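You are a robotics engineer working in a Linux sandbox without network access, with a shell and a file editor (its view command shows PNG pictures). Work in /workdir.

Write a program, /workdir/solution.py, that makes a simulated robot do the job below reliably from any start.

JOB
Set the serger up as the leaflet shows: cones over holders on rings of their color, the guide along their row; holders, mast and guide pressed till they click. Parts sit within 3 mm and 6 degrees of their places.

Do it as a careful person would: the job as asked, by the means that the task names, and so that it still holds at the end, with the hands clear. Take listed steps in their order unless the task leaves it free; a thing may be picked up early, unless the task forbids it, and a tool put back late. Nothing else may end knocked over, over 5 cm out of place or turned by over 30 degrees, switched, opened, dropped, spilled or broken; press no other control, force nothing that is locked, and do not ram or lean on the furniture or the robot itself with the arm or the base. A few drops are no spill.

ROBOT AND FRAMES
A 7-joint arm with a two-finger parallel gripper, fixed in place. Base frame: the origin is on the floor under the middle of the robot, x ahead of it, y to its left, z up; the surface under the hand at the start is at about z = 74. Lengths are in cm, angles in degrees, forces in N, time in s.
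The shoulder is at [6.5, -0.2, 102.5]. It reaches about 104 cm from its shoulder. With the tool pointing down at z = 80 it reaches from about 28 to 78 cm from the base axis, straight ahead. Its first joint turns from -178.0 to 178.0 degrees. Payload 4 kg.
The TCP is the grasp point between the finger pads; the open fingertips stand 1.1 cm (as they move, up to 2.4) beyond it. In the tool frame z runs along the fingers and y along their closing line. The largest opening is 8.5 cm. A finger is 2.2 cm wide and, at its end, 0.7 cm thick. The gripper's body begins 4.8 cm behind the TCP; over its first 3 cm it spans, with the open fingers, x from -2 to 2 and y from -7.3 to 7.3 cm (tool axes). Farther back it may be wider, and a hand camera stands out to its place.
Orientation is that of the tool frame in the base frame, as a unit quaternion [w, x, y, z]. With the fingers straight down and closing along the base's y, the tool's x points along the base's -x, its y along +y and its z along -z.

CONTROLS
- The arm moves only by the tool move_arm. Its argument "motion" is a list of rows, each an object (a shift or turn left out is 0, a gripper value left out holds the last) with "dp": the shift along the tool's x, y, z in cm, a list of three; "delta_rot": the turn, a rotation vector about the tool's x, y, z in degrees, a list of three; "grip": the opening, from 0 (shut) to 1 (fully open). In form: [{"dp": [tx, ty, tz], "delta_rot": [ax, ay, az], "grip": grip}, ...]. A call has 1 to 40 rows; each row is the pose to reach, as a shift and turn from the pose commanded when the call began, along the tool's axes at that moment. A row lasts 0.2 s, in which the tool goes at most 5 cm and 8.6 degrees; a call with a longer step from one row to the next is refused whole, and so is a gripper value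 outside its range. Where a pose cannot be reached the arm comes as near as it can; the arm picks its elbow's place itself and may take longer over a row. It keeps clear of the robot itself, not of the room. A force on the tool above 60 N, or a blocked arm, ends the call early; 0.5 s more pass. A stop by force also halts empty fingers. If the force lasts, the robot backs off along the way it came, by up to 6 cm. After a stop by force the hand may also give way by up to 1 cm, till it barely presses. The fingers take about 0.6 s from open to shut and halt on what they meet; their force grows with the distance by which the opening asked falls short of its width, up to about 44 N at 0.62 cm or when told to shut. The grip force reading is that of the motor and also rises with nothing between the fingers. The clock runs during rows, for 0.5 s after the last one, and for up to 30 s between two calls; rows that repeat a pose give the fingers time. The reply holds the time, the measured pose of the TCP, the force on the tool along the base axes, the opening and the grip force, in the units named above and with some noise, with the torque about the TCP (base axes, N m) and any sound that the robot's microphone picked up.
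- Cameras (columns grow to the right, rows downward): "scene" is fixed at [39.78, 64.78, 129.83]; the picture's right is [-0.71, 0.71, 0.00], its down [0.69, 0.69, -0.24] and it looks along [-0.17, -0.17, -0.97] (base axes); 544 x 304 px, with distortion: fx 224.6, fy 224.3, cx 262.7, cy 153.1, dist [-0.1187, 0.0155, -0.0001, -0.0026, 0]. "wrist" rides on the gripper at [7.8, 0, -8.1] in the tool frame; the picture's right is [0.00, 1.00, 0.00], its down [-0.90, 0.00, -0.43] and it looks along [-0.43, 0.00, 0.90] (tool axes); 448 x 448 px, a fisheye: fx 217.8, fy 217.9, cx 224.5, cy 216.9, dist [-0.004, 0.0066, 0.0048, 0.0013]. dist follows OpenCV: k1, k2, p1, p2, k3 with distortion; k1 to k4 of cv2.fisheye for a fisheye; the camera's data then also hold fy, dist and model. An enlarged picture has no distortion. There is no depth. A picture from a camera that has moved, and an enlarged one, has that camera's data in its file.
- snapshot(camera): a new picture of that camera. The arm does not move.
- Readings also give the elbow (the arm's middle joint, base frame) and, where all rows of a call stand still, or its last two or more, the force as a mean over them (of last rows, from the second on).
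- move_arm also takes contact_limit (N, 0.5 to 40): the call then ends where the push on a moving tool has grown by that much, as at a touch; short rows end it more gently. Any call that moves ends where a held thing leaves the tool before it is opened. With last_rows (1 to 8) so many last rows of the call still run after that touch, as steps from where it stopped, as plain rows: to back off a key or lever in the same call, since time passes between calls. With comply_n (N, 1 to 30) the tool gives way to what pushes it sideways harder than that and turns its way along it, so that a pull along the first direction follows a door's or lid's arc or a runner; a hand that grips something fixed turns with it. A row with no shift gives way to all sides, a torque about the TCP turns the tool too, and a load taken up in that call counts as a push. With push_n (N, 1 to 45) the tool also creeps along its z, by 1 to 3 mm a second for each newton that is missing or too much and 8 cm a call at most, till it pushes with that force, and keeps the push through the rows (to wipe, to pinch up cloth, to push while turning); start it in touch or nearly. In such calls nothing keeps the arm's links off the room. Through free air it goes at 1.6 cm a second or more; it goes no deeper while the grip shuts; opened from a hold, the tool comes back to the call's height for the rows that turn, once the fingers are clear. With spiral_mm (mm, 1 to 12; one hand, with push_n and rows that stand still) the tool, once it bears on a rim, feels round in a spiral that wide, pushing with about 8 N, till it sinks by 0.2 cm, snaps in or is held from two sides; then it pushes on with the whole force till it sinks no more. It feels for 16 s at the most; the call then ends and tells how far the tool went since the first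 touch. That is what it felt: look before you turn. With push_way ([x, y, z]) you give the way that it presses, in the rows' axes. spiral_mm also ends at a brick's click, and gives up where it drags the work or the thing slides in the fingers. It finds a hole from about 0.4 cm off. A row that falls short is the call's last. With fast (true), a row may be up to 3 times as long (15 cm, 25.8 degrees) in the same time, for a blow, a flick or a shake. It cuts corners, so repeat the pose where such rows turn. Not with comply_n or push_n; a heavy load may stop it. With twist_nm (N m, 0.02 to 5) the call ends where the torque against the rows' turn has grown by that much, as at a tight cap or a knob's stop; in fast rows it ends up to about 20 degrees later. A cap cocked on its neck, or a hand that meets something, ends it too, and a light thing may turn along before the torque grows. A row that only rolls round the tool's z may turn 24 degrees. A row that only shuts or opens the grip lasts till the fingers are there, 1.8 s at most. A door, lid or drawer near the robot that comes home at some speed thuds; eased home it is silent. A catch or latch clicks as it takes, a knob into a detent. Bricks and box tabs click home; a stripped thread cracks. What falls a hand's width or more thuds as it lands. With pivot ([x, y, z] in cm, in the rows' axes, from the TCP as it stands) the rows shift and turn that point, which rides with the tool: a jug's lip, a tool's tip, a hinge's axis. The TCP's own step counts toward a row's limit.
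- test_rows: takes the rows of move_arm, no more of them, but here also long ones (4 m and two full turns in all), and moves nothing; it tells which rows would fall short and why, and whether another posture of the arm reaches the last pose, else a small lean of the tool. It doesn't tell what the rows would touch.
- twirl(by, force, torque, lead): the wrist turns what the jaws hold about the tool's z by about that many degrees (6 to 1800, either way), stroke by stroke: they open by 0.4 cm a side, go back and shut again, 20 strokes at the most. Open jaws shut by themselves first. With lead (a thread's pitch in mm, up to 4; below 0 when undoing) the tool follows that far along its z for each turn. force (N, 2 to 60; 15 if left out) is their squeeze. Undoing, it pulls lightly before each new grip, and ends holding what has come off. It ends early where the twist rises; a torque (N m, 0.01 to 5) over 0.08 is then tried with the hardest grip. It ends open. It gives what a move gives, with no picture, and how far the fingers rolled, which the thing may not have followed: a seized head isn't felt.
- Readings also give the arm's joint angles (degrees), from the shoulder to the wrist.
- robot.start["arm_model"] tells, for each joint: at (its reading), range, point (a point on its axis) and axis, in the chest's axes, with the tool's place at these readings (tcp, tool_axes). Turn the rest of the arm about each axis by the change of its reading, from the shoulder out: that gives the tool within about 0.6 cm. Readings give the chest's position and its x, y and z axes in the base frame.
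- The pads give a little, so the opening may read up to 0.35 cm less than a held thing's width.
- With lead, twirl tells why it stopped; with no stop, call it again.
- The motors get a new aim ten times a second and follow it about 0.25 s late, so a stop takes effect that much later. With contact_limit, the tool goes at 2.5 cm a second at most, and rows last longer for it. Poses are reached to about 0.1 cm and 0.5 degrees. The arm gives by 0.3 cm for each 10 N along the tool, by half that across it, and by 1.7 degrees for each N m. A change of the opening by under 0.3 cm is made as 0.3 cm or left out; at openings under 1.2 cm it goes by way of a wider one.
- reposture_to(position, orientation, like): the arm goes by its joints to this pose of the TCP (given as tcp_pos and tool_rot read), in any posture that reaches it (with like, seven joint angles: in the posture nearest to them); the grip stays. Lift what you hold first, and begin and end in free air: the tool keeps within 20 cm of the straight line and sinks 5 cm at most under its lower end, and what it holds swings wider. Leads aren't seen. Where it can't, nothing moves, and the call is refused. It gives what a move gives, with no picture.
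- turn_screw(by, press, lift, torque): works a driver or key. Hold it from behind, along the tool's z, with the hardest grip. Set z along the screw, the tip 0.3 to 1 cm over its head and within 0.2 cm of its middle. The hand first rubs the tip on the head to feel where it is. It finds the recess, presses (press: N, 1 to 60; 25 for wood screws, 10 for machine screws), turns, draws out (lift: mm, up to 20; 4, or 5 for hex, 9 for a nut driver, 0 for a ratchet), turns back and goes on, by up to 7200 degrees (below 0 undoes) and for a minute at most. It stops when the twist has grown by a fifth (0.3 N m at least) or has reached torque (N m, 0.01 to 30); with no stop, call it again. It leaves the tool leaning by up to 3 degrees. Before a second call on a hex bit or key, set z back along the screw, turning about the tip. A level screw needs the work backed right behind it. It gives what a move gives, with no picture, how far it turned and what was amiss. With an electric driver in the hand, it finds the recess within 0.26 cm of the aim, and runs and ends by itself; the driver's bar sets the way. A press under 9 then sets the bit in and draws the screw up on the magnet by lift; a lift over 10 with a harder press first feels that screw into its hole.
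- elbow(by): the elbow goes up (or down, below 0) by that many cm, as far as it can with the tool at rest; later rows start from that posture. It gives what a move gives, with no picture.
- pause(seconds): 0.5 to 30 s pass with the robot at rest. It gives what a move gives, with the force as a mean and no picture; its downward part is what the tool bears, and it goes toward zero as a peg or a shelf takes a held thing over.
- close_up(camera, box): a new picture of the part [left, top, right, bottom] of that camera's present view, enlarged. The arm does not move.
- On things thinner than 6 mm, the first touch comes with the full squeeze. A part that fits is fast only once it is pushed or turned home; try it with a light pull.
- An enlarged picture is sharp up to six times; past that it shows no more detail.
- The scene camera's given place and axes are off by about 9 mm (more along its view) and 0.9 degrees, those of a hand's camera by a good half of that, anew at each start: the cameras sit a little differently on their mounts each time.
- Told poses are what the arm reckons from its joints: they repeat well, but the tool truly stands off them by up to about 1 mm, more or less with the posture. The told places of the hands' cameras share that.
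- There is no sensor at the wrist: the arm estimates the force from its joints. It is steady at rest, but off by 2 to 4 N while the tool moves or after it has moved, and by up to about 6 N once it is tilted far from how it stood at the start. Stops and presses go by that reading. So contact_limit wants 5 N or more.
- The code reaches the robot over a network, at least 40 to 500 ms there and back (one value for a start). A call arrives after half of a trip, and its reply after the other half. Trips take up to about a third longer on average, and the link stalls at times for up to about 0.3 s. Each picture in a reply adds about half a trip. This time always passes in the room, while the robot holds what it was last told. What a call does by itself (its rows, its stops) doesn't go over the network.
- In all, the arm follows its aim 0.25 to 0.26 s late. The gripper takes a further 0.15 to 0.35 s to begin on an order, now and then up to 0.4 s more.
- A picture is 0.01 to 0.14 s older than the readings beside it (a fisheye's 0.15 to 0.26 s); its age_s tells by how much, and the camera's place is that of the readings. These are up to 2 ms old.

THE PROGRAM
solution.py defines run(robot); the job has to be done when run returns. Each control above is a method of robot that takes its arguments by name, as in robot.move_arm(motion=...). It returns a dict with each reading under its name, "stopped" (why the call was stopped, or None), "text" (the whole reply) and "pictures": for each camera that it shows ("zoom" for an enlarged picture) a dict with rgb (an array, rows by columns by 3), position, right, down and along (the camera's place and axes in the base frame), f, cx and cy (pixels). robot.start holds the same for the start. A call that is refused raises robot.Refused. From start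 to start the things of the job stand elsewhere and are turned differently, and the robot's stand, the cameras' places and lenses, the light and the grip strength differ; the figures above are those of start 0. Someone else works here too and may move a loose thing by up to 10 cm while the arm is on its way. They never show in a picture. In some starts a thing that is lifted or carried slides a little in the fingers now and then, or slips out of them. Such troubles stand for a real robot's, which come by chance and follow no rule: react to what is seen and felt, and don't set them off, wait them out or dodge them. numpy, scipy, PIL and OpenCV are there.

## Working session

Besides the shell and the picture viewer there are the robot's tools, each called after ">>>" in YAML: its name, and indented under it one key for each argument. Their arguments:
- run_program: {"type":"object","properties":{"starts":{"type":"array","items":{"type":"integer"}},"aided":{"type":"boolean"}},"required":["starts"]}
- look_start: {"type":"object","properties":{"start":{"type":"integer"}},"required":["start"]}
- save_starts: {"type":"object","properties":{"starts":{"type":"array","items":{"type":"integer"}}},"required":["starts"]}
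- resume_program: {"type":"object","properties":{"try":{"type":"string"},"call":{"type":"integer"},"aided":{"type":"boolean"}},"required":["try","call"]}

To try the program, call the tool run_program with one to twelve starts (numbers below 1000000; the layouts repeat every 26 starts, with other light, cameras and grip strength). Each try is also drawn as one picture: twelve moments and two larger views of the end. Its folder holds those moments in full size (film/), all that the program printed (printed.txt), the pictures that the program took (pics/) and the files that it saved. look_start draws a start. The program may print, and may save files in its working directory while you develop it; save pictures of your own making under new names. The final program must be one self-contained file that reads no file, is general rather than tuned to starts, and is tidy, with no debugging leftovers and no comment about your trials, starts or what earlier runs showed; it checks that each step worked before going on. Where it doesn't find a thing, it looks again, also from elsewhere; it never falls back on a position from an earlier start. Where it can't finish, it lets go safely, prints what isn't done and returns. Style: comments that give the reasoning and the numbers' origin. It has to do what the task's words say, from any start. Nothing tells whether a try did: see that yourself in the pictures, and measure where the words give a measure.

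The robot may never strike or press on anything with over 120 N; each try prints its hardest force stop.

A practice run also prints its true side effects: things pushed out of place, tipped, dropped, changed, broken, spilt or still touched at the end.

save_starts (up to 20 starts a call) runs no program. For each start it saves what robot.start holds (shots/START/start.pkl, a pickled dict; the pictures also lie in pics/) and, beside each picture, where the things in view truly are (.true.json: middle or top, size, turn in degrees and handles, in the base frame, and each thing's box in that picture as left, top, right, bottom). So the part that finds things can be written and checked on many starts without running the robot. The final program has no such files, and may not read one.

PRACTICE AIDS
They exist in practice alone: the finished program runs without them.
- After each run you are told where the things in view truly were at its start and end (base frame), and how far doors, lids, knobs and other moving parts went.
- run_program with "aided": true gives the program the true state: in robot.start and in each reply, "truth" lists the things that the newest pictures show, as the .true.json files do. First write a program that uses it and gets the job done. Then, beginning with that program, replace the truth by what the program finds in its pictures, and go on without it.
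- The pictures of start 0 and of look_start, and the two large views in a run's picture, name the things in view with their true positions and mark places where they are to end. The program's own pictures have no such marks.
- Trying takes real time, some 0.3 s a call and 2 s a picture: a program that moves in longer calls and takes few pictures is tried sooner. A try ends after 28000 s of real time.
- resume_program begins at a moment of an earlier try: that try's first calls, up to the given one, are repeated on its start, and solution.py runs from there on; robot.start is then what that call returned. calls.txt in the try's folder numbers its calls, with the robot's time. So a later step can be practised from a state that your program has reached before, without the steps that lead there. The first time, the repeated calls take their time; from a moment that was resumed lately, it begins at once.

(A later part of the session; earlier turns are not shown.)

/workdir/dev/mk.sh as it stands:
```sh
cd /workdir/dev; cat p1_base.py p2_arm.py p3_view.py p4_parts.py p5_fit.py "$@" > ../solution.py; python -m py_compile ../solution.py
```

```bash
cd /workdir && cat dev/p7_job.py
```

```text
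# ---------------------------------------------------------------- the job

SETBACKS = 8                 # as many are put up with in each step of the leaflet
# A holder's neck has eight flats: 2.2 cm across them and 2.4 across the corners. At these
# openings the pads are about 7 degrees off two flats, and it would snap round in mid-air.
ASKEW = (2.265, 2.335)
# Where a part is tried on its pin or socket, whose chamfers take up about a millimetre.
PROBES = np.vstack([np.zeros((2, 3)), lathe((0, 0.15))[::6], lathe((0, 0.3))[::3]])


class Job:
    def __init__(self, robot):
        self.robot = robot
        self.arm, self.bench = Arm(robot), Bench()
        self.eyes = Eyes(robot, self.arm, self.bench)
        self.hold = None                     # the held part's pose in the tool's frame

    def pick(self, part, grasp):
        arm, bench, eyes, kind = self.arm, self.bench, self.eyes, part.kind

        def above(height):
            """A fallen part is come at along the fingers, as one may have to go into its opening."""
            pose = part.pose @ grasp
            return pose @ shift(z=height / pose[2, 2]) if fallen(part.pose) else shift(z=height) @ pose

        part.tried.append(above(0))
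        # At this height the fingertips are still 1.5 cm over the part.
        hover = kind.top(part.pose) + 4 - above(0)[2, 3]
        arm.grip(kind.width + GAPE)
        arm.follow(bench.route(arm.pose, raised(above(hover + 5), 0), arm.opening))
        # Someone may have moved things meanwhile, so each step down begins with a new look.
        for height in (hover, 0):
            known = bench.known()
            eyes.overview(part.last_seen, 18)
            if part.pose is not None:
                part.update(eyes.inspect_loose(kind, part.pose))
            if bench.known() != known:
                raise Setback('things are no longer where they were')
            if arm.feel(above(height)) > 0.4:
                part.update(None)
                raise Setback('the hand met something on its way down')
        arm.settle(above(0))
        arm.grip(0)
        if kind is HOLDER and ASKEW[0] < arm.opening < ASKEW[1] and not fallen(part.pose):
            arm.grip(kind.width + GAPE)
            arm.feel(part.pose @ turn(z=7) @ grasp)
            arm.grip(0)
        if not 0.4 * kind.width < arm.opening < kind.width + 0.6:
            part.update(None)
            raise Setback('the fingers did not close on it')
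        self.hold, arm.held_width = inv(arm.pose) @ part.pose, arm.opening
        arm.go(shift(z=6) @ arm.pose, step=1.5)      # enough to draw a cone off a holder's pin
        self.measure_hold(kind)

    def measure_hold(self, kind):
        """Finds the part in the fingers. A narrow fit is the most exact; wider ones show a slide."""
        pose, pads = self.arm.pose @ self.hold, self.arm.pose @ shift(z=1)
        views = [self.eyes.look(kind.corners(pose), 1.0)]
        if kind in SLENDER:                  # also enlarge the end that has to fit
            views.append(self.eyes.look(carry(pose, lathe((0, 1.5), (3, 1.5))), 0.5))
        if kind is GUIDE:                    # its round hub can turn between the pads
            pose, _ = fit_outline(views[:1], kind, pose, (0, 0, 0, 0, 0, 25), pose)
        spin, sway = bool(kind.period), kind in (MAST, CATCHER)
        best, most = pose, 0.0
        for play in ((0.25, 0.25, 0.1, sway, sway, 2 * spin), (1.0, 0.25, 1.2, 2, 8, 4 * spin),
                     (2.0, 0.25, 2.5, 5, 30, 6 * spin)):
            fitted, share = fit_outline(views, kind, pose, play, pads)
            if share > most + 0.08:
                best, most = fitted, share
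        if most < 0.35:
            raise Setback('it cannot be made out in the fingers')
        self.hold = inv(self.arm.pose) @ best
        return best

    def measure_seat(self, kind, seat, pose):
        """Seen from where the part's pose was just measured, so that the camera's errors cancel."""
        view = self.eyes.look(kind.landmark.corners(seat), 1.0)
        view.clear *= 1 - silhouette(view, kind, pose)
        seen, share = fit_outline([view], kind.landmark, seat, (0.5, 0.5, 0, 0, 0, 0))
        return seen if share > FOUND else seat

    def carry_over(self, part, place):
        """Takes the part to just over a place; returns the place in the turn that suits the hand."""
        arm, bench, kind = self.arm, self.bench, part.kind
        cost, place = bench.best_turn(part, place, inv(self.hold), slack=0.5)
        if cost == np.inf:
            raise Setback('there is no room for the hand at its place')
        over = shift(z=kind.entry + 3.5) @ place @ inv(self.hold)
        hanging = TABLE + 2 + norm(self.hold[:3, 3])         # a lying part swings down as it is set up
        arm.follow(bench.route(arm.pose, over, arm.opening, part, self.hold, hanging))
        self.measure_hold(kind)
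        return place

    def push(self, force, rows=8, **options):
        down = -self.arm.pose[2, :3]
        self.arm.send([self.arm.pose] * rows, push_n=force, push_way=down.tolist(), **options)

    def enter(self, kind, seat):
        """Lowers the part a little past the top of its pin or socket, feeling around if it catches."""
        arm = self.arm
        for x, y, _ in PROBES if kind is MAST else PROBES[1::4]:
            goal = shift(x, y, kind.entry + 0.6) @ seat @ inv(self.hold)
            arm.go(goal, step=1.0)
            arm.settle(goal, self.hold[:3, 3])
            # The spiral is no use on the mast: its foot sticks while the hand circles.
            if arm.feel(shift(z=-1.5) @ arm.pose, step=0.2) > 0.4 and kind is not MAST:
                self.push(8, spiral_mm=5)
            offset = (inv(seat) @ self.measure_hold(kind))[:3, 3]
            if offset[2] < kind.entry - 0.5 and norm(offset[:2]) < 0.8:
                return
            arm.go(shift(z=kind.entry + 0.6 - offset[2]) @ arm.pose, step=1.0)
        raise Setback('it does not go into its place')

    def lower(self, place):
        """Down until the part bears on something; 0.25 cm past its place give about 7 N."""
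        height = (self.arm.pose @ self.hold)[2, 3] - place[2, 3]
        self.arm.feel(shift(z=-height - 0.25) @ self.arm.pose, step=0.3)

    def press(self):
        """Presses ever harder, up to the 45 N that a push fit may take (task), until it clicks."""
        for force in (18, 30, 40, 45):
            if not self.arm.clicked:
                self.push(force)
        if not self.arm.clicked:             # the reading may be 6 N high; 0.25 cm more add 8 N
            self.arm.send([shift(z=-0.25) @ self.arm.pose] * 4)
        self.push(2, rows=6)                 # takes the strain off the arm

    def let_go(self):
        self.arm.grip(self.arm.opening + 1.3)
        self.hold = None
        self.arm.go(raised(self.arm.pose, min(self.arm.pose[2, 3] + 9, OVERHEAD + 2)), step=2.0)

    def seat(self, part):
        kind = part.kind
        seat = self.carry_over(part, part.seat)
        seat = self.measure_seat(kind, seat, self.arm.pose @ self.hold)
        self.arm.clicked = False
        self.enter(kind, seat)
        self.lower(seat)
        if kind.clicks:
            self.press()
        part.update(seat)
        self.let_go()
        self.check(part, seat)

    def check(self, part, seat):
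        """With the hand off it. Holder, pin, socket and tray leave under 3 mm of play, so a part
        is near enough once it is down in its place: the limit of 0.6 cm is for the camera's error."""
        kind = part.kind
        pose, share = self.eyes.inspect(kind, seat, (0.7, 0.7, 1.0, 3, 3, 6 * bool(kind.period)))
        part.update(pose if share > FOUND else None)
        if part.pose is None:
            raise Setback('it is not where it was put')
        if kind.clicks and not self.arm.clicked:
            raise Setback('it has not clicked')
        miss = inv(seat) @ pose
        angle = max(tilt_of(miss), abs(bearing(miss[:, 0])) * bool(kind.period))
        if angle > 5 or not (kind.clicks or norm(miss[:3, 3]) < 0.6):
            raise Setback('it does not sit true')
        part.seated = True

    def set_down(self, part, rest):
        rest = self.carry_over(part, rest)
        if part.kind is MAST:
            self.enter(MAST, rest)
        else:
            self.arm.go(shift(z=1.5) @ rest @ inv(self.hold), step=1.5)
        self.lower(rest)
        part.update(rest)
        part.update(None)                    # it may settle a little, so it is looked for anew
        self.let_go()

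    def free_the_hand(self, part):
        """After a setback: sets down what is still held, and backs away."""
        for rest in self.bench.rests(part) if self.arm.held_width else []:
            with suppress(Setback, self.robot.Refused):
                return self.set_down(part, rest)
            if not self.arm.held_width:
                break
        with suppress(Setback, self.robot.Refused):
            if self.arm.held_width:          # no rest was reached: down onto whatever is below
                self.arm.feel(shift(z=TABLE - self.arm.pose[2, 3]) @ self.arm.pose)
        if self.hold is not None:
            part.update(self.arm.pose @ self.hold)
            part.update(None)
        with suppress(Setback, self.robot.Refused):
            self.let_go()

    def attempt(self, part):
        self.eyes.search(part)
        if part.pose is None:
            raise Lost(f'the {part} is nowhere to be seen')
        grasp, goal = self.bench.plan(part)
        self.pick(part, grasp)
        if goal is part.seat:
            self.seat(part)
        else:
            self.set_down(part, goal)

    def install(self, parts):
        """One step of the leaflet. A part that gives trouble waits until the others have had
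        their turn, since they may be what is in its way."""
        queue = list(parts)
        for _ in range(len(parts) + SETBACKS):
            part = queue.pop(0)
            try:
                self.attempt(part)
            except (Setback, self.robot.Refused) as setback:
                print(f'{part}: {setback}')
                self.free_the_hand(part)
            if not part.seated:
                queue.append(part)
            if not queue:
                return
        raise Lost(f'the {queue[0]} could not be seated')

    def work(self):
        bench = self.bench
        self.eyes.find_serger()
        self.eyes.search()
        # The row is filled from its far end, so the hand never has to reach over a seated cone.
        for parts in (bench.holders[::-1], bench.cones[::-1], [bench.mast], [bench.guide], [bench.catcher]):
            self.install(parts)
        self.eyes.hover(carry(bench.serger, (0, 20, 0)))     # well clear, over the emptied table


def run(robot):
    job = Job(robot)
    try:
        job.work()
    except (Lost, Setback, robot.Refused) as reason:
        print(f'Stopped: {reason}.')
    missing = [str(part) for part in job.bench.parts if part.kind.holds and not part.seated]
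    print('Not in place: ' + ', '.join(missing) if missing else 'The serger is set up.')
```

```bash
cd /workdir && cat dev/p6_bench.py
```

```text
# ---------------------------------------------------------------- planning

OVERHEAD = TABLE + 37        # 8 cm over the tallest thing, the guide on its mast
LEANS = (0, 10, -10, 20, -20, 30, 36)        # the farthest parts are only reached with a lean
ROBOT_BASE = chain((*SHOULDER[:2], 70, 9), (*SHOULDER[:2], 110, 9), 8)
MAST_IN_BLOCK = shift(z=BLOCK_HEIGHT - MAST_FOOT)
PINS = np.vstack([chain((x, 0, PLATE, 0.5), (x, 0, PIN_TOP - 0.4, 0.5), 5) for x in RING_X])


def arm_balls(pose, opening):
    wrist, elbow = wrist_and_elbow(pose)
    return np.vstack([carry_balls(pose, np.vstack([finger_balls(opening), HAND_BALLS])),
                      chain((*wrist, 5), (*elbow, 5.5), 6)])


def raised(pose, z):
    """The pose lifted to at least that height; as far as it has to be, it is drawn toward the
    robot and, failing that, straightened."""
    point, outward = np.r_[pose[:2, 3], max(z, pose[2, 3])], turn(z=azimuth(pose))[:3, 0]
    heading, lean, roll = hand_angles(pose)
    poses = (hand_pose(point + way * outward, heading, share * lean, share * roll)
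             for share, way in product((1, 0.5, 0), sorted(range(-30, 30, 2), key=abs)))
    return next(filter(reachable, poses), hand_pose(point, heading, lean, roll))


def through(corners, *steps):
    return [pose for pair in zip(corners, corners[1:]) for pose in between(*pair, *steps)]


def vantage(spot):
    """A pose over everything from which the hand points at the spot."""
    poses = [hand_pose(spot, bearing(spot - SHOULDER), lean)
             @ shift(z=(spot[2] - OVERHEAD) / np.cos(np.radians(lean)))
             for lean in (15, 20, 5, 28, -5, 36)]
    return next(filter(reachable, poses), raised(poses[0], OVERHEAD))


def grasps(kind, pose):
    """The ways to grip a part: a cost, the hand's pose in the part's frame, and a key that is
    the same for those that differ only by a turn about a round part's axis."""
    fingers = finger_balls(kind.width)
    steep = [sign * lean for lean in kind.steep for sign in (1, -1) if fallen(pose)]
    for lean, (point, heading, cost) in product([*LEANS, *steep], kind.holds):
        # The grasp rises with the lean, so that the fingertips' lower corner keeps its height.
        angle = np.radians(abs(lean))
        rise = 1.1 * np.sin(angle) - kind.depth * (1 - np.cos(angle))
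        grasp = shift(z=rise) @ hand_pose(point, heading, lean) @ shift(z=kind.depth - fingertip(kind.width))
        hand = pose @ grasp
        if abs(hand[2, 1]) > 0.35 or hand[2, 2] > -0.4:      # one finger would be under the part
            continue
        balls = carry_balls(hand, fingers)
        lift = max(0, TABLE + 0.1 - min(balls[:, 2] - balls[:, 3]))
        grasp = inv(pose) @ shift(z=lift) @ hand
        if distances(carry_balls(grasp, HAND_BALLS), kind.balls).min() > 0:
            cost += 3 * abs(lean) + 200 * lift + 500 * abs(hand[2, 1])
            yield cost, grasp, (lean, point, kind.period and heading)


class Bench:
    """What is known of the things on the table, and which poses and paths keep clear of them."""

    def __init__(self):
        self.serger = None
        self.leaflet, self.block = Part(LEAFLET, 'white'), Part(BLOCK, 'brown')
        self.mast, self.guide, self.catcher = Part(MAST, 'steel'), Part(GUIDE, 'white'), Part(CATCHER, 'teal')
        self.cones = [Part(CONE, colour) for colour in COLOURS]
        self.holders = [Part(HOLDER, 'black') for _ in COLOURS]
        # Tall things first: once found, they can't be taken for the small ones.
        self.parts = [self.leaflet, self.block, self.mast, *self.cones, self.catcher, self.guide,
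                      *self.holders]

    def set_serger(self, serger):
        self.serger = serger
        for holder, cone, x in zip(self.holders, self.cones, RING_X):
            holder.seat = cone.seat = serger @ shift(x, 0, PLATE)
        self.mast.seat = serger @ shift(*SOCKET) @ shift(z=-MAST_FOOT)
        self.guide.seat = self.mast.seat @ shift(z=MAST_SHOULDER)
        self.catcher.seat = serger @ shift(*TRAY)

    def known(self):
        return [part for part in self.parts if part.pose is not None]

    def clearances(self, balls, without=None):
        """Each ball's distance from the nearest thing on the table, or from the robot's base."""
        others = np.vstack([ROBOT_BASE, carry_balls(self.serger, PINS)] + [
            carry_balls(part.pose, part.kind.balls) for part in self.known() if part is not without])
        local = carry(inv(self.serger), balls[:, :3])[:, None]
        outside = np.maximum(SERGER_BOXES[:, ::2] - local, local - SERGER_BOXES[:, 1::2])
        to_serger = norm(np.maximum(outside, 0), axis=2).min(axis=1) - balls[:, 3]
        return np.minimum(distances(balls, others), to_serger)

    def cost(self, part, place, grasp, slack=0.0):
        """How awkward it is to come straight down on the part at that place, with that grasp.
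        The balls are a few millimetres too large; `slack` is how far they may overlap."""
        pose = place @ grasp
        if pose[2, 2] > 0.2 * slack - 0.48 or not (reachable(pose) and reachable(shift(z=9) @ pose)):
            return np.inf
        balls = arm_balls(pose, part.kind.width + GAPE)
        if min(balls[:, 2] - balls[:, 3]) < TABLE - slack:
            return np.inf
        room = np.min([self.clearances(balls + (0, 0, z, 0), part) for z in range(0, 27, 3)], axis=0)
        if room.min() < -slack:
            return np.inf
        sight = chain((*(pose @ CAMERA)[:3, 3], 0.5), (*place[:3, 3], 0.5), 20)[:14]
        return (10 * np.sum(np.maximum(2 - room, 0) ** 3)
                + 300 * (self.clearances(sight, part).min() < 0)
                + abs(wrap(hand_angles(pose)[0] - azimuth(pose))) / 10)

    def best_turn(self, part, place, grasp, slack=0.0):
        """Of the turns that look the same, the one in which the part is easiest to put there."""
        places = [place @ turn(z=spin) for spin in range(0, 360, part.kind.period or 15)]
        return min(((self.cost(part, turned, grasp, slack), turned) for turned in places),
                   key=itemgetter(0))

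    def best_grasp(self, part, start, goal):
        """The least cost of taking the part from start to goal, and the hand's pose in its frame."""
        least, best, at_goal = np.inf, None, {}
        for cost, grasp, likeness in grasps(part.kind, start):
            cost += 100 * sum(gap(start @ grasp, other)[1] < 25 for other in part.tried)
            cost += self.cost(part, start, grasp, slack=0.3) if cost < least else 0
            if cost < least:
                if likeness not in at_goal:
                    at_goal[likeness], _ = self.best_turn(part, goal, grasp)
                if cost + at_goal[likeness] < least:
                    least, best = cost + at_goal[likeness], grasp
        return least, best

    def rests(self, part, fall=None):
        """Where the part can be set down, nearest first: spots that parts have left are on the table."""
        if part is self.mast and fall is None:
            return [part.home if self.block.pose is None else self.block.pose @ MAST_IN_BLOCK]
        homes = [other.home[:2, 3] for other in self.parts[3:] if other.home is not None]
        spots = homes + [(a + b) / 2 for a, b in combinations(homes, 2)]
        stances = part.kind.stances(fall)
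        rests = []
        for spot in sorted(spots, key=lambda spot: norm(spot - part.last_seen[:2])):
            if all(norm(spot - part.kind.middle(rest)[:2]) > 6 for rest in rests):
                poses = [shift(*spot, TABLE) @ stance for stance in stances[::max(1, len(stances) // 4)]]
                rests += [pose for pose in poses
                          if self.clearances(carry_balls(pose, part.kind.balls), part).min() > 1.5]
        return rests

    def best_way(self, part, start):
        """Straight to the seat or, if that is awkward, first to a rest where it can be gripped
        better: the whole cost, and the grasp and goal of the first move."""
        least, grasp = self.best_grasp(part, start, part.seat)
        goal, rests = part.seat, self.rests(part)[:8] if least > 150 else []
        if fallen(start) and part.kind.rights_from:
            rests += self.rests(part, turn(y=part.kind.rights_from))[:16]
        for rest in rests:
            cost, other = self.best_grasp(part, start, rest)
            if cost < least and not fallen(start):
                cost += 50 + self.best_grasp(part, rest, part.seat)[0]
            if cost < least - 20:
                least, grasp, goal = cost, other, rest
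        return least, grasp, goal

    def plan(self, part):
        """The next grasp and goal. A part that can't be set up from where it lies is moved first."""
        _, grasp, goal = self.best_way(part, part.pose)
        if grasp is not None:
            return grasp, goal
        for rest in self.rests(part, part.kind.falls[0]) if fallen(part.pose) else []:
            _, grasp = self.best_grasp(part, part.pose, rest)
            if grasp is not None and self.best_way(part, rest)[0] < np.inf:
                return grasp, rest
        raise Setback('there is no room for the hand')

    def route(self, start, goal, opening, part=None, hold=None, lowest=0.0):
        """Up, across and down, no higher than it takes to clear everything by 2.5 cm; where no
        way gives that much, the one with the most room. A part is carried gently, and round
        things rather than high over them."""
        def room(pose):
            if wrist_and_elbow(pose) is None:
                return -np.inf
            balls = arm_balls(pose, opening)
            if part is not None:
                balls = np.vstack([balls, carry_balls(pose @ hold, part.kind.balls)])
            return self.clearances(balls, part).min()

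        def allowance(pose):
            """Near a goal that is itself tight, the way can't be wide."""
            return max(0, tightness - 0.25 * norm(pose[:2, 3] - goal[:2, 3]))

        tightness = min(2.8 - room(goal), 1.7)
        detours = [[]] + [[shift(*way) @ goal] for way in lathe((0, 13))[::4] if part is not None]
        step = STEP if part is None else STEP / 2
        best, needed = None, 0.8
        for z, detour in product(np.arange(max(lowest, min(start[2, 3], goal[2, 3])), TABLE + 58, 3), detours):
            stops = [raised(pose, z) for pose in (start, *detour, goal)]
            corners = stops[:1] + [raised(pose, 0) for pose in through(stops, 8, 14)]
            if not all(reachable(pose) and room(pose) + allowance(pose) > needed for pose in corners):
                continue
            spare = min(room(pose) + allowance(pose) for pose in through(corners, 2, 4))
            rise, fall = between(start, corners[0]), between(corners[-1], goal)
            if spare > needed and min(map(room, rise + fall)) > min(0, room(rise[0]), room(goal)) - 0.5:
                # The arm lags, so the two sharp corners are held for a row.
                best = rise + corners[:1] + through(corners, step) + corners[-1:] + fall
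                needed = min(spare + 0.3, 2.5)
                if spare > 2.5:
                    break
        if best is None:
            raise Setback('there is no free way')
        return best


# ---------------------------------------------------------------- looking

# Spots to look at, in the serger's frame: behind the rings, in front, then all around.
SEARCH_SPOTS = ((16, 24), (-6, 10), (0, 42), (0, -40), (20, 0), (-16, 28), (-16, -8), (-14, -34),
                (20, -32), (0, -64), (0, 64))
SCAN_RADIUS = 27
# The share of an outline that lies on edges is 0.7 to 0.9 for a part (the mast, which mirrors
# the table, gives 0.2 less), up to 0.3 on the bare table and up to 0.6 in clutter.
FOUND = 0.45


def found_anew(kind):
    return FOUND if kind is MAST else 0.65


class Eyes:
    """Keeps the bench's knowledge up to date with the wrist camera."""

    def __init__(self, robot, arm, bench):
        self.robot, self.arm, self.bench = robot, arm, bench
        self.mount, self.cast = np.eye(4), np.ones(3)
        self.lens = View(robot.start['pictures']['wrist'], self.mount)
        self.lens.told = inv(arm.pose) @ self.lens.told          # so it projects from the tool's frame
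        self.lens.remount(self.mount)

    def look(self, points=None, margin=0.0):
        """The whole fisheye picture, or an enlargement of the points with `margin` cm around."""
        if points is None:
            picture = self.robot.snapshot(camera='wrist')['pictures']['wrist']
        else:
            points = carry(inv(self.arm.pose), points)
            size = min(self.lens.rgb.shape[:2]) - 1
            pixels = np.clip(self.lens.project(points), 0, size)
            border = self.lens.focal[0] * margin / norm(points - self.lens.eye, axis=1).min()
            half = np.clip(np.ptp(pixels, axis=0).max() / 2 + border, size / 12, size / 2)
            middle = np.clip((pixels.min(axis=0) + pixels.max(axis=0)) / 2, half, size - half)
            box = np.r_[middle - half, middle + half].round().astype(int).tolist()
            picture = self.robot.close_up(camera='wrist', box=box)['pictures']['zoom']
        view = View(picture, self.mount)
        globe = lathe((-0.7, 0.7), (0, 1), (0.7, 0.7))[::4]
        for ball in carry_balls(self.arm.pose, np.vstack([finger_balls(self.arm.opening), HAND_BALLS[:2]])):
            view.cover(ball[:3] + ball[3] * globe)
        return view

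    def find_serger(self):
        """Looks around from high up until the rings show, then calibrates on them."""
        self.arm.follow([shift(z=z) @ self.arm.pose
                         for z in np.linspace(0, OVERHEAD + 7 - self.arm.pose[2, 3], 10)[1:]])
        lookouts = [hand_pose(SHOULDER + carry(turn(z=around), (45, 0, 14)), around, 20)
                    for around in (25, -25, 65, 0, 45, -55, 95)]
        self.arm.unwind(lookouts[0])
        for lookout in lookouts:
            self.arm.go(lookout)
            rough = spot_rings(self.look())
            if rough is not None and self.calibrate(rough):
                return
        raise Setback("the serger's rings are nowhere to be seen")

    def calibrate(self, rough):
        """Views with different turns of the hand tell the mount's error from the serger's pose."""
        views = []
        for eye, heading, lean in (((-2, 6, 48), 10, 25), ((0, 8, 42), -80, 10),
                                   ((-8, 4, 42), 0, 30), ((0, 3, 42), 95, 15)):
            self.arm.go(raised(rough @ hand_pose(eye, heading, lean) @ shift(*-CAMERA[:3, 3]), 0))
            views.append(self.look(carry(rough, slab(31, 8, PLATE, PLATE)), 1.5))
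        serger, mount, agreeing = fit_rings(views, rough, self.mount, (1.0, 0.6, 0.35), True)
        if agreeing < 600:                   # of 1152
            return False
        self.bench.set_serger(serger)
        self.mount = mount
        self.lens.remount(mount)
        plate = carry(serger, [lathe((PLATE, 1.9)) + (x, 0, 0) for x in RING_X])
        grey = np.median([lookup(view.rgb, view.project(plate)) for view in views], axis=(0, 1, 2))
        self.cast = grey / grey.mean() / PLATE_GREY
        return True

    def inspect(self, kind, pose, play):
        return fit_outline([self.look(kind.corners(pose), play[0] + 0.5)], kind, pose, play)

    def inspect_loose(self, kind, pose, needed=FOUND):
        """The exact pose of a part that rests near `pose`; None if there is none."""
        size = kind.length(pose)
        reach, spin = max(1.2, size / 12), 100 / size * bool(kind.period or fallen(pose))
        pose, share = self.inspect(kind, pose, (reach, reach, 0, 0, 0, spin))
        return pose if share > needed - 0.08 * fallen(pose) else None    # lying, it shows fewer edges

    def hover(self, spot):
        arm, goal = self.arm, vantage(spot)
        try:
            arm.follow(self.bench.route(arm.pose, goal, arm.opening, lowest=OVERHEAD))
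        finally:                             # over many moves the elbow drifts to the side
            if abs(arm.reply['joint angles'][2]) > 50 and arm.pose[2, 3] > OVERHEAD - 1:
                arm.unwind(goal)
        if arm.opening < FULL_OPENING - 0.5:
            arm.grip(FULL_OPENING)           # open fingers hide the least

    def cover_serger(self, view):
        for box in SERGER_BOXES:
            view.cover(carry(self.bench.serger, box_corners(box)))

    def overview(self, spot, radius):
        """A picture of the table around a spot. Parts that have left their places are forgotten."""
        bench = self.bench
        view = self.look(spot + lathe((0, radius)))
        self.cover_serger(view)
        known = bench.known()
        shapes = [silhouette(view, part.kind, part.pose) for part in known]
        alone = view.clear * (np.sum(shapes, axis=0) == 1)
        for part, shape in zip(known, shapes):
            corners = view.project(part.kind.corners(part.pose))
            if (part.seated or part.kind in (MAST, LEAFLET) or norm((part.last_seen - spot)[:2]) > radius
                    or corners.min() < 0 or corners.max() > len(shape) or alone[shape > 0].mean() < 0.7):
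                continue
            coloured, _ = colour_layers(view, self.cast, part.paint)
            if np.average(coloured, weights=alone * shape) < 0.6:
                part.update(self.inspect_loose(part.kind, part.pose))
        if bench.block.pose is None and not bench.mast.seated:
            bench.mast.update(None)
        return view

    def find_upright(self, part, view, spot):
        bench, kind, stances, radius = self.bench, part.kind, part.kind.stances(), SCAN_RADIUS
        if part is bench.leaflet:            # it stands behind the parts and faces the robot's side
            stances = [turn(z=bearing(bench.serger[:, 0]) - yaw) @ stances[0] for yaw in range(54, 127, 4)]
            spot, radius = carry(bench.serger, (28, 25, 0)), 22
        if part is bench.mast:               # steel mirrors the table, but it can only stand in a hole
            holes = [] if bench.block.pose is None else [bench.block.pose @ MAST_IN_BLOCK, part.seat]
            poses = [hole for hole in holes if norm(hole[:3, 3] - spot) < radius]
        else:
            poses = sightings(view, colour_layers(view, self.cast, part.paint), kind, stances, spot, radius)
        poses = (self.inspect_loose(kind, pose, found_anew(kind)) for pose in islice(poses, 3))
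        return next((pose for pose in poses if pose is not None), None)

    def find_fallen(self, part, spot):
        """A part that lies on its side, or on something else."""
        kind, view = part.kind, self.look(spot + lathe((0, SCAN_RADIUS)))
        if kind in SLENDER:                  # they have the serger's colours
            self.cover_serger(view)
        for other in self.bench.known():
            view.clear *= 1 - silhouette(view, other.kind, other.pose)
        sides = [kind.stances(fall) for fall in [None] * (kind is not MAST) + list(kind.falls)]
        layers = colour_layers(view, self.cast, part.paint, clutter=0.8)
        for rough in islice(sightings(view, layers, kind, sum(sides, []), spot, SCAN_RADIUS), 2):
            pose, share = self.survey(part, sides, rough)
            if tilt_of(pose) < 7:            # small tilts and heights are the fit's own errors
                pose = shift(*pose[:3, 3]) @ turn(z=bearing(pose[:, 0]))
            height = kind.corners(pose)[:, 2].min() - TABLE
            needed = FOUND + (0.1 if kind in SLENDER else 0.03)          # rods fit any long edge
            if share > needed and height > -1:
                return shift(z=-height) @ pose if height < 0.7 else pose
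        return None

    def survey(self, part, sides, rough):
        """Views from three sides give a part's height and tilt as well."""
        kind, middle = part.kind, np.r_[part.kind.middle(rough)[:2], TABLE]
        views, guesses = [], [rough]
        for offset in lathe((0, 12))[::12]:
            self.hover(middle + offset)
            view = self.look(kind.corners(rough), 5)
            for other in self.bench.known():         # tall things hide it, and twins mislead
                if other.kind is kind or other.kind.top(other.pose) > TABLE + 10:
                    view.clear *= 1 - silhouette(view, other.kind, other.pose)
            views.append(view)
            layers = colour_layers(view, self.cast, part.paint, clutter=0.8)
            for height, stances in product((0, PLATE), sides):
                guesses += islice(sightings(view, layers, kind, shift(z=height) @ stances, middle, 4), 1)
        # Colour hardly tells a part's two ends apart; edges do.
        guesses += [shift(*kind.middle(pose)) @ turn(z=180) @ shift(*-kind.middle(pose)) @ pose
                    for pose in guesses]
        fits = [fit_outline(views, kind, pose, (1.5, 1.5, 2, 15, 15, 15)) for pose in guesses]
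        return fit_outline(views, kind, max(fits, key=itemgetter(1))[0], (0.7, 0.7, 1, 6, 6, 6))

    def scan(self, spot, thorough):
        """Looks down on a spot and finds the missing parts around it; fallen ones if `thorough`."""
        self.hover(spot)
        view = self.overview(spot, SCAN_RADIUS)
        for part in sorted(self.bench.parts, key=lambda part: part.pose is None):
            # In a single view, a guide that has dropped on its side passes for an upright one.
            if part.pose is None and not (part.tried and part.kind is GUIDE):
                part.update(self.find_upright(part, view, spot))
            if part.pose is None and thorough and part.kind.falls:
                part.update(self.find_fallen(part, spot))
            if part.pose is not None:
                view.clear *= 1 - silhouette(view, part.kind, part.pose)

    def search(self, wanted=None):
        """Scans one spot after the other until all parts are found: first where the wanted part
        and the missing ones were last seen, then ever farther from there."""
        bench = self.bench
        near = [part.last_seen for part in bench.parts[2:]
                if part.home is not None and (part is wanted or part.pose is None)]
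        far = sorted((carry(bench.serger, (x, y, 0)) for x, y in SEARCH_SPOTS),
                     key=lambda spot: min((norm(spot - other) for other in near), default=0))
        needed = bench.parts if wanted is None else bench.parts[2:]
        for spots, thorough in product((near, far), (False, True)):
            for spot in spots:
                with suppress(Setback):
                    self.scan(spot, thorough)
                if all(part.pose is not None for part in needed):
                    return
```

```bash
cd /workdir && cat dev/p1_base.py dev/p2_arm.py dev/p4_parts.py
```

```text
"""Sets a serger up in the order of its leaflet: holders, cones, mast, guide, trim catcher.

Everything is found with the wrist camera. The four coloured rings give the serger's pose
and also calibrate the camera's mount. Each part is found by fitting its outline, measured
again in the fingers, put in its place, and checked there.

Units are cm, degrees and N; poses are 4 x 4 matrices. Sizes of the serger, its parts and
the hand were measured by triangulation, unless a comment names another source.
"""
from contextlib import suppress
from dataclasses import dataclass, field
from itertools import combinations, islice, product
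from operator import itemgetter

import cv2
import numpy as np
from scipy.ndimage import maximum_filter1d, minimum_filter1d
from scipy.optimize import least_squares
from scipy.spatial.distance import cdist
from scipy.spatial.transform import Rotation


class Setback(Exception):
    """A step did not work out; it may be tried again."""


class Lost(Exception):
    """There is no point in trying again."""


# ---------------------------------------------------------------- poses

def shift(x=0.0, y=0.0, z=0.0):
    pose = np.eye(4)
    pose[:3, 3] = x, y, z
    return pose


def turn(x=0.0, y=0.0, z=0.0):
    """The pose of a rotation vector."""
    pose = np.eye(4)
    pose[:3, :3] = cv2.Rodrigues(np.radians([x, y, z]))[0]
    return pose


inv = np.linalg.inv
norm = np.linalg.norm


def carry(pose, points):
    """Points of a pose's own frame, as seen from outside it."""
    return np.asarray(points, float) @ pose[:3, :3].T + pose[:3, 3]


def wrap(angle, period=360.0):
    return (angle + period / 2) % period - period / 2


def bearing(vector):
    return np.degrees(np.arctan2(vector[1], vector[0]))


def tilt_of(pose):
    return np.degrees(np.arccos(np.clip(pose[2, 2], -1, 1)))


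def fallen(pose):
    return tilt_of(pose) > 20


def gap(a, b):
    """Distance and angle between two poses."""
    cosine = (np.trace(a[:3, :3].T @ b[:3, :3]) - 1) / 2
    return norm(a[:3, 3] - b[:3, 3]), np.degrees(np.arccos(np.clip(cosine, -1, 1)))


FINGERS_DOWN = turn(x=180)


def hand_pose(point, heading, lean=0.0, roll=0.0):
    """The camera's side of the hand faces `heading`; the fingertips swing that way by `lean`."""
    return shift(*point) @ turn(z=heading) @ turn(y=-lean) @ turn(x=roll) @ FINGERS_DOWN


def hand_angles(pose):
    rotation = Rotation.from_matrix((pose @ FINGERS_DOWN)[:3, :3])
    heading, pitch, roll = rotation.as_euler('ZYX', degrees=True)
    return heading, -pitch, roll


# ---------------------------------------------------------------- shapes

def lathe(*profile):
    """Corner points of a round piece, from (height, radius) pairs."""
    angles = np.radians(np.arange(0, 360, 10))
    return np.vstack([np.c_[r * np.cos(angles), r * np.sin(angles), np.full(36, z)]
                      for z, r in profile])


def slab(length, width, low, high, rounding=0.0):
    """Corner points of a box with rounded upright edges."""
    disc = lathe((low, rounding), (high, rounding))[::3]
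    return np.unique(np.vstack([disc + [x * (length / 2 - rounding), y * (width / 2 - rounding), 0]
                                for x, y in product((-1, 1), repeat=2)]), axis=0)


def box_corners(box):
    return list(product(*box.reshape(3, 2)))


def chain(start, end, count):
    """A row of balls (x, y, z, radius); the planner sees all that moves as such balls."""
    return np.linspace(start, end, count)


def carry_balls(pose, balls):
    return np.c_[carry(pose, balls[:, :3]), balls[:, 3]]


def distances(balls, others):
    """From each ball to the nearest of the others."""
    return (cdist(balls[:, :3], others[:, :3]) - others[:, 3]).min(axis=1) - balls[:, 3]


TABLE = 74.0                 # from the task's description

# The serger's frame: origin on the table under the middle of the ring row, x from the yellow
# ring to the blue one, y away from the machine's body.
COLOURS = ('yellow', 'red', 'green', 'blue')
RING_X = (-11.4, -3.8, 3.8, 11.4)
RING_RADII = (2.59, 3.63)
PLATE = 3.2
PLATE_GREY = (0.93, 0.98, 1.09)      # its slightly blue colour under white light
RING_Z = 3.25
PIN_TOP = 8.2
SOCKET = (0.0, -4.7, 6.2)    # its mouth
TRAY = (-8.0, -26.7, 1.0)    # the middle of its floor
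MAST_FOOT = 2.6              # the rod under the collar, which goes into the socket or the block
MAST_SHOULDER = 22.5         # top of the sleeve, on which the guide comes to rest
MAST_LENGTH = 24.4
BLOCK_HEIGHT = 3.4

# Boxes (x, x, y, y, z, z) in the serger's frame.
SERGER_BOXES = np.array([
    (-12.5, 12.5, -20.5, -9.0, 14.0, 24.6),      # head
    (0.0, 12.7, -21.7, -7.8, 9.0, 24.6),         # column
    (-10.2, 11.2, -22.7, -20.0, 18.3, 21.9),     # tension dials
    (12.5, 15.2, -19.5, -10.5, 8.0, 20.0),       # hand wheel
    (-4.7, 13.2, -23.6, -5.9, 0.0, 9.6),         # bed
    (-13.2, -4.5, -21.0, -8.3, 0.0, 9.4),        # free arm
    (-13.9, 13.9, -23.6, -5.9, 0.0, 3.2),        # foot
    (-15.2, 15.2, -6.0, 4.1, 0.0, PLATE),        # ring plate
    (-13.3, -2.5, -29.8, -23.6, 0.0, 2.2),       # tray
])


# ---------------------------------------------------------------- the arm

STEP, SWING = 4.0, 7.0       # a row may go 5 cm and turn by 8.6 degrees (task)
FULL_OPENING = 8.5
GAPE = 1.6                   # how much wider than a part the fingers are when they come for it
WRIST_TO_TCP = 30.95         # this and the links' lengths: from robot.start['arm_model']
UPPER_ARM, FOREARM = 42.1, 31.4
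SHOULDER = np.array([6.0, 0.0, 102.5])
# The wrist camera on the tool, as the task describes it (columns: right, down, along, place).
CAMERA = np.array([[0, -0.903, -0.43, 7.7], [1, 0, 0, 0], [0, -0.43, 0.903, -8.1], [0, 0, 0, 1]])


def fingertip(opening):
    """How far the tips stand beyond the TCP: they swing on links of 5.7 cm, from 1.1 to 2.4."""
    return np.sqrt(5.715 ** 2 - (opening / 2 - 0.49) ** 2) - 3.27


def finger_balls(opening):
    """The fingers with their linkage."""
    y, tip = opening / 2, fingertip(opening)
    quarter = np.vstack([
        chain((0.6, y + 0.5, tip - 0.5, 0.6), (0.6, y + 0.7, tip - 3.6, 0.8), 5),
        chain((0.7, y + 1.0, tip - 4.6, 1.1), (0.9, 1.4, -8.0, 1.2), 4),
        chain((0.5, y + 2.4, tip - 5.0, 1.0), (0.5, 5.4 + opening / 9, -6.5 - opening / 4, 1.1), 4),
    ])
    return np.vstack([quarter * (a, b, 1, 1) for a, b in product((-1, 1), repeat=2)])


HAND_BALLS = np.vstack([
    chain((0, -1.5, -7.2, 2.5), (0, 1.5, -7.2, 2.5), 2),             # palm
    chain((0, 0, -11.5, 4.1), (0, 0, -WRIST_TO_TCP, 4.9), 8),        # wrist
    chain((4.5, 0, -12.0, 1.2), (8.3, 0, -9.7, 2.3), 3),             # camera on its bracket
    chain((6.5, -3.6, -15.0, 2.4), (6.5, 3.6, -15.0, 2.4), 4),       # sensor bar above it
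    chain((-4.2, -1.3, -9.2, 1.8), (-4.2, 1.3, -9.2, 1.8), 2),       # box on the hand's back
    chain((-4.2, -1.3, -11.2, 1.8), (-4.2, 1.3, -11.2, 1.8), 2),
])


def wrist_and_elbow(pose):
    """Where these joints are with the elbow up; None if the arm is too short or too folded."""
    wrist = carry(pose, (0, 0, -WRIST_TO_TCP))
    line = wrist - SHOULDER
    span, level = norm(line), norm(line[:2])
    if not 30 < span < UPPER_ARM + FOREARM - 1.0 or level < 20:
        return None
    slope = np.arctan2(line[2], level) + np.arccos(
        (span ** 2 + UPPER_ARM ** 2 - FOREARM ** 2) / (2 * span * UPPER_ARM))
    return wrist, SHOULDER + UPPER_ARM * np.r_[line[:2] / level * np.cos(slope), np.sin(slope)]


def reachable(pose):
    """Joints 6 and 7 end at 117 and 175 degrees; the margins leave room for the elbow's drift."""
    joints = wrist_and_elbow(pose)
    if joints is None:
        return False
    forearm = (joints[0] - joints[1]) / FOREARM
    hinge = np.cross(forearm, pose[:3, 2])
    bend = np.degrees(np.arctan2(norm(hinge), forearm @ pose[:3, 2]))
    return 15 < bend < 108 and -pose[:3, 1] @ hinge > np.cos(np.radians(150)) * norm(hinge)


def azimuth(pose):
    return bearing(pose[:3, 3] - SHOULDER)


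def between(start, end, step=STEP, swing=SWING):
    """Poses from start (left out) to end. They circle the shoulder, and the heading is counted
    from straight outward, so the last joint never has to pass its end."""
    def polar(pose):
        heading, lean, roll = hand_angles(pose)
        return np.array([norm(pose[:2, 3] - SHOULDER[:2]), azimuth(pose), pose[2, 3],
                         wrap(heading - azimuth(pose)), lean, roll])

    a, b = polar(start), polar(end)
    d = b - a
    length = norm([d[0], np.radians(d[1]) * max(a[0], b[0]), d[2]])
    angle = norm([d[1] + d[3], d[4]]) + abs(d[5])
    count = max(1, int(np.ceil(max(length / step, angle / swing))))
    poses = []
    for radius, around, z, heading, lean, roll in np.linspace(a, b, count + 1)[1:]:
        x, y = SHOULDER[:2] + radius * turn(z=around)[:2, 0]
        poses.append(hand_pose((x, y, z), around + heading, lean, roll))
    return poses


class Arm:
    """Moves by absolute poses and keeps the latest readings."""

    def __init__(self, robot):
        self.robot = robot
        self.clicked = False
        self.held_width = None       # the opening at which a part was gripped
        self.read(robot.start)

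    def read(self, reply):
        self.reply = reply
        self.pose = shift(*reply['tcp_pos'])
        self.pose[:3, :3] = Rotation.from_quat(np.roll(reply['tool_rot'], -1)).as_matrix()
        self.opening = reply['grip_width']
        self.force = np.array(reply.get('mean force', reply['ft_force']))
        self.clicked |= any(word in str(reply.get('heard')) for word in ('snap', 'click'))

    def send(self, poses, grip=None, **options):
        rows = []
        for pose in poses:
            step = inv(self.pose) @ pose
            rotation = Rotation.from_matrix(step[:3, :3]).as_rotvec(degrees=True)
            rows.append({'dp': step[:3, 3].tolist(), 'delta_rot': rotation.tolist()})
        if grip is not None:
            rows[0]['grip'] = float(np.clip(grip / FULL_OPENING, 0, 1))
        self.read(self.robot.move_arm(motion=rows, **options))

    def check_hold(self):
        if self.held_width is None:
            return
        if 'left the tool' in (self.reply['stopped'] or '') or self.opening < 0.4 * self.held_width:
            self.held_width = None
            raise Setback('it slipped out of the fingers')

    def follow(self, poses):
        """Through free air. 20 rows a call keep each call's turn well under half a circle."""
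        poses = poses + poses[-1:]           # the arm lags: one more row lets it settle
        for first in range(0, len(poses), 20):
            part = poses[first:first + 20]
            self.send(part)
            self.check_hold()
            distance, angle = gap(self.pose, part[-1])
            if distance > 1.0 or angle > 3.0:
                raise Setback(f"the arm stopped short ({self.reply['stopped'] or 'out of reach'})")

    def go(self, pose, step=STEP):
        self.follow(between(self.pose, pose, step))

    def settle(self, pose, point=(0, 0, 0)):
        """Trims the sideways error that a move has left at a point of the tool. The joints stick
        and then overshoot, so each trim is a part of the error only."""
        for _ in range(4):
            error = (carry(pose, point) - carry(self.pose, point))[:2]
            if norm(error) < 0.04:
                break
            self.follow([shift(*0.6 * error) @ self.pose])

    def feel(self, pose, limit=7.0, step=0.5):
        """Goes toward the pose until it touches something; returns the way that is left."""
        poses = between(self.pose, pose, step, swing=3.0)
        for first in range(0, len(poses), 40):
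            self.send(poses[first:first + 40], contact_limit=limit)
            self.check_hold()
            if self.reply['stopped']:
                break
        return gap(self.pose, pose)[0]

    def grip(self, opening):
        self.held_width = None
        self.send([self.pose] * 2, grip=opening)

    def unwind(self, pose):
        """Goes by the joints into the posture that the planner assumes: elbow up, links in a plane."""
        x, y, z, w = Rotation.from_matrix(pose[:3, :3]).as_quat().tolist()
        like = [azimuth(pose), 10, 0, 80, 0, 70, wrap(hand_angles(pose)[0] - azimuth(pose))]
        with suppress(self.robot.Refused):   # then nothing has moved, and the old posture has to do
            self.read(self.robot.reposture_to(position=pose[:3, 3].tolist(), orientation=[w, x, y, z],
                                              like=[float(angle) for angle in like]))


# ---------------------------------------------------------------- the parts

@dataclass(eq=False)
class Kind:
    """A sort of part. Its frame has the origin in the middle of its foot, and z up."""
    name: str
    pieces: list                 # convex pieces; a flat one stands for a rim or a hole
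    balls: np.ndarray = None     # its bulk, for the planner
    period: int = 0              # the turn after which it looks the same; 0 if it is round
    width: float = 0.0           # between the fingers
    holds: list = field(default_factory=list)        # (point between the pads, heading, cost)
    depth: float = 0.0           # how far the fingertips reach past that point
    entry: float = 0.0           # its height over its seat where it meets pin, socket or tray
    landmark: 'Kind' = None      # what marks its seat, in the frame of the seated part
    clicks: bool = False
    falls: tuple = ()            # the turns that lay it on a side
    steep: tuple = ()            # the angles to its axis at which it can then be gripped
    rights_from: float = 0.0     # a tilt from which it safely tips back onto its foot

    def corners(self, pose):
        return carry(pose, np.vstack(self.pieces))

    def middle(self, pose):
        return (self.corners(pose).min(axis=0) + self.corners(pose).max(axis=0)) / 2

    def top(self, pose):
        return self.corners(pose)[:, 2].max()

    def length(self, pose):
        return np.ptp(self.corners(pose)[:, :2], axis=0).max()

    def stances(self, fall=None):
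        """Its poses on a level top, upright or after a fall, turned in steps that move its ends
        by about a centimetre."""
        pose, period = (np.eye(4), self.period or 1) if fall is None else (fall, 360)
        pose = shift(*-self.middle(pose)[:2], -self.corners(pose)[:, 2].min()) @ pose
        step = min(10, int(110 / self.length(pose)))
        return [turn(z=yaw) @ pose for yaw in range(0, period, step)]


def all_round(z, cost=0):
    return [((0, 0, z), heading, cost) for heading in range(0, 360, 15)]


RING = Kind('ring', [lathe((RING_Z - PLATE, RING_RADII[1])), lathe((0.06, RING_RADII[0]))])
# Held by its neck: if the fingers slide in a hard press, they come to rest on the ribs.
HOLDER = Kind(
    'holder',
    [lathe((0, 2.45), (0.18, 2.45), (1.9, 1.7)), lathe((2.25, 1.2), (3.75, 1.2)),
     lathe((4, 1.14)), lathe((4.01, 0.33))],
    np.vstack([np.c_[lathe((0.9, 1.5))[::6], np.full(6, 1.1)], [(0, 0, 3, 1.5)]]),
    width=2.35, holds=all_round(3.2), depth=0.7, entry=PIN_TOP - PLATE, landmark=RING, clicks=True,
    falls=(turn(y=113),), steep=(60, 80, 95), rights_from=38)
CONE = Kind(
    'cone',
    [lathe((0, 3.07), (1.55, 2.87)), lathe((1.55, 3.16), (9.9, 2.02)), lathe((9.9, 2.02)),
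     lathe((9.92, 1.2), (11.06, 1.0)), lathe((11.06, 0.73))],
    np.vstack([np.c_[lathe((1, 2))[::6], np.full(6, 1.3)], chain((0, 0, 3, 3), (0, 0, 9, 2.4), 4)]),
    width=4.9, holds=all_round(7.0), depth=0.5, entry=PIN_TOP - PLATE, landmark=RING,
    falls=(turn(y=96),), steep=(45, 60, 72, 95), rights_from=14)
MAST = Kind(
    'mast',
    [lathe((0, 0.4), (2.9, 0.4)), lathe((2.9, 0.76), (4.3, 0.76)),
     lathe((4.3, 0.39), (18.65, 0.39)), lathe((18.65, 0.74), (MAST_SHOULDER, 0.74)),
     lathe((MAST_SHOULDER, 0.35), (24.25, 0.35)), lathe((MAST_LENGTH, 0.27))],
    chain((0, 0, 0.6, 0.9), (0, 0, 23.8, 0.9), 18),
    width=1.55, holds=all_round(20.5) + all_round(12.5, 100), depth=1.8, entry=MAST_FOOT,
    clicks=True, falls=(turn(y=90), turn(y=79)), steep=(45, 60, 85),
    landmark=Kind('socket', [lathe((MAST_FOOT, 1.06)), lathe((MAST_FOOT + 0.01, 0.44))]))
# Held by two of its hub's 16 flats, since on the corners it turns; best with the fingertips
# over the bar, which then takes their push.
GUIDE = Kind(
    'guide',
    [slab(25, 1.38, 0.1, 1.0), lathe((0, 1.09), (2.1, 1.09)), lathe((2.4, 0.99))],
    np.vstack([chain((-12, 0, 0.9, 1.1), (12, 0, 0.9, 1.1), 17), [(0, 0, 1.3, 1.5)]]),
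    period=180, width=2.15, depth=0.65, entry=MAST_LENGTH - MAST_SHOULDER, clicks=True,
    falls=(turn(x=90),), steep=(45, 60, 85),
    holds=[((0, 0, 2), heading, abs(heading % 180 - 90)) for heading in np.arange(11.25, 360, 22.5)],
    landmark=Kind('mast tip', [piece - (0, 0, MAST_SHOULDER) for piece in MAST.pieces[3:]]))
# Pinched by one wall, so that the thin box isn't squeezed; a long wall keeps it nearer level.
CATCHER = Kind(
    'trim catcher',
    [np.vstack([slab(9.5, 4.7, 0, 0, 0.5), slab(9.95, 5.16, 5, 5, 0.5)]),
     slab(9.95, 5.16, 5, 5, 0.5), slab(9.42, 4.64, 5.01, 5.01, 0.35)],
    np.array(list(product((-3.9, -1.3, 1.3, 3.9), (-1.5, 1.5), (1.2, 3.8), (1.5,)))),
    period=180, width=0.25, depth=1.8, entry=1.2, falls=(turn(x=88), turn(y=88)), steep=(45,),
    holds=[((0, y, 4.3), heading, 0) for y, heading in product((-2.43, 2.43), (0, 180))]
    + [((x, 0, 4.3), heading, 100) for x, heading in product((-4.82, 4.82), (90, 270))],
    landmark=Kind('tray', [slab(10.8, 6.04, -0.3, 1.15, 0.65), slab(10.3, 5.5, 1.16, 1.16, 0.4)]))
SLENDER = (MAST, GUIDE)
# The mast's block and the leaflet (an A3 card that leans back) stay where they are.
BLOCK = Kind(
    'mast block', [slab(8, 8, 0, BLOCK_HEIGHT), slab(8, 8, BLOCK_HEIGHT, BLOCK_HEIGHT)],
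    np.array(list(product(*[(-3.1, -1, 1, 3.1)] * 2, (2.4,), (1.4,)))), period=90)
LEAFLET = Kind(
    'leaflet', [np.array([(x, y, 1.96 * y) for x, y in product((-21, 21), (0, 4))])],
    np.vstack([chain((x, 1.2, 0.5, 1.5), (x, 14, 25.5, 1.5), 12) for x in np.linspace(-20, 20, 17)]),
    period=360)


@dataclass(eq=False)
class Part:
    kind: Kind
    paint: str
    pose: np.ndarray = None      # None while it isn't known
    seat: np.ndarray = None
    seated: bool = False
    home: np.ndarray = None      # where it was first found
    last_seen: np.ndarray = None
    tried: list = field(default_factory=list)        # the hand's poses in earlier attempts

    def __str__(self):
        return f'{self.paint} {self.kind.name}' if self.kind is CONE else self.kind.name

    def update(self, pose):
        """Notes its new pose; with None, that it has left the old one."""
        self.pose = pose
        if pose is not None:
            self.last_seen = np.r_[self.kind.middle(pose)[:2], TABLE]
            self.home = pose if self.home is None else self.home
```

```bash
cd /workdir && sh dev/mk.sh p6_bench.py p7_job.py && wc -l solution.py && grep -n "truth\|pickle\|open(\|DROP" solution.py; awk '{ if (length($0) > 110) print FILENAME": "FNR": "length($0) }' solution.py; python -m pyflakes solution.py 2>&1 | head; tail -15 solution.py
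```

```text
1392 solution.py
solution.py: 939: 111
python3.13: No module named pyflakes
        self.eyes.search()
        # The row is filled from its far end, so the hand never has to reach over a seated cone.
        for parts in (bench.holders[::-1], bench.cones[::-1], [bench.mast], [bench.guide], [bench.catcher]):
            self.install(parts)
        self.eyes.hover(carry(bench.serger, (0, 20, 0)))     # well clear, over the emptied table


def run(robot):
    job = Job(robot)
    try:
        job.work()
    except (Lost, Setback, robot.Refused) as reason:
        print(f'Stopped: {reason}.')
    missing = [str(part) for part in job.bench.parts if part.kind.holds and not part.seated]
    print('Not in place: ' + ', '.join(missing) if missing else 'The serger is set up.')
```

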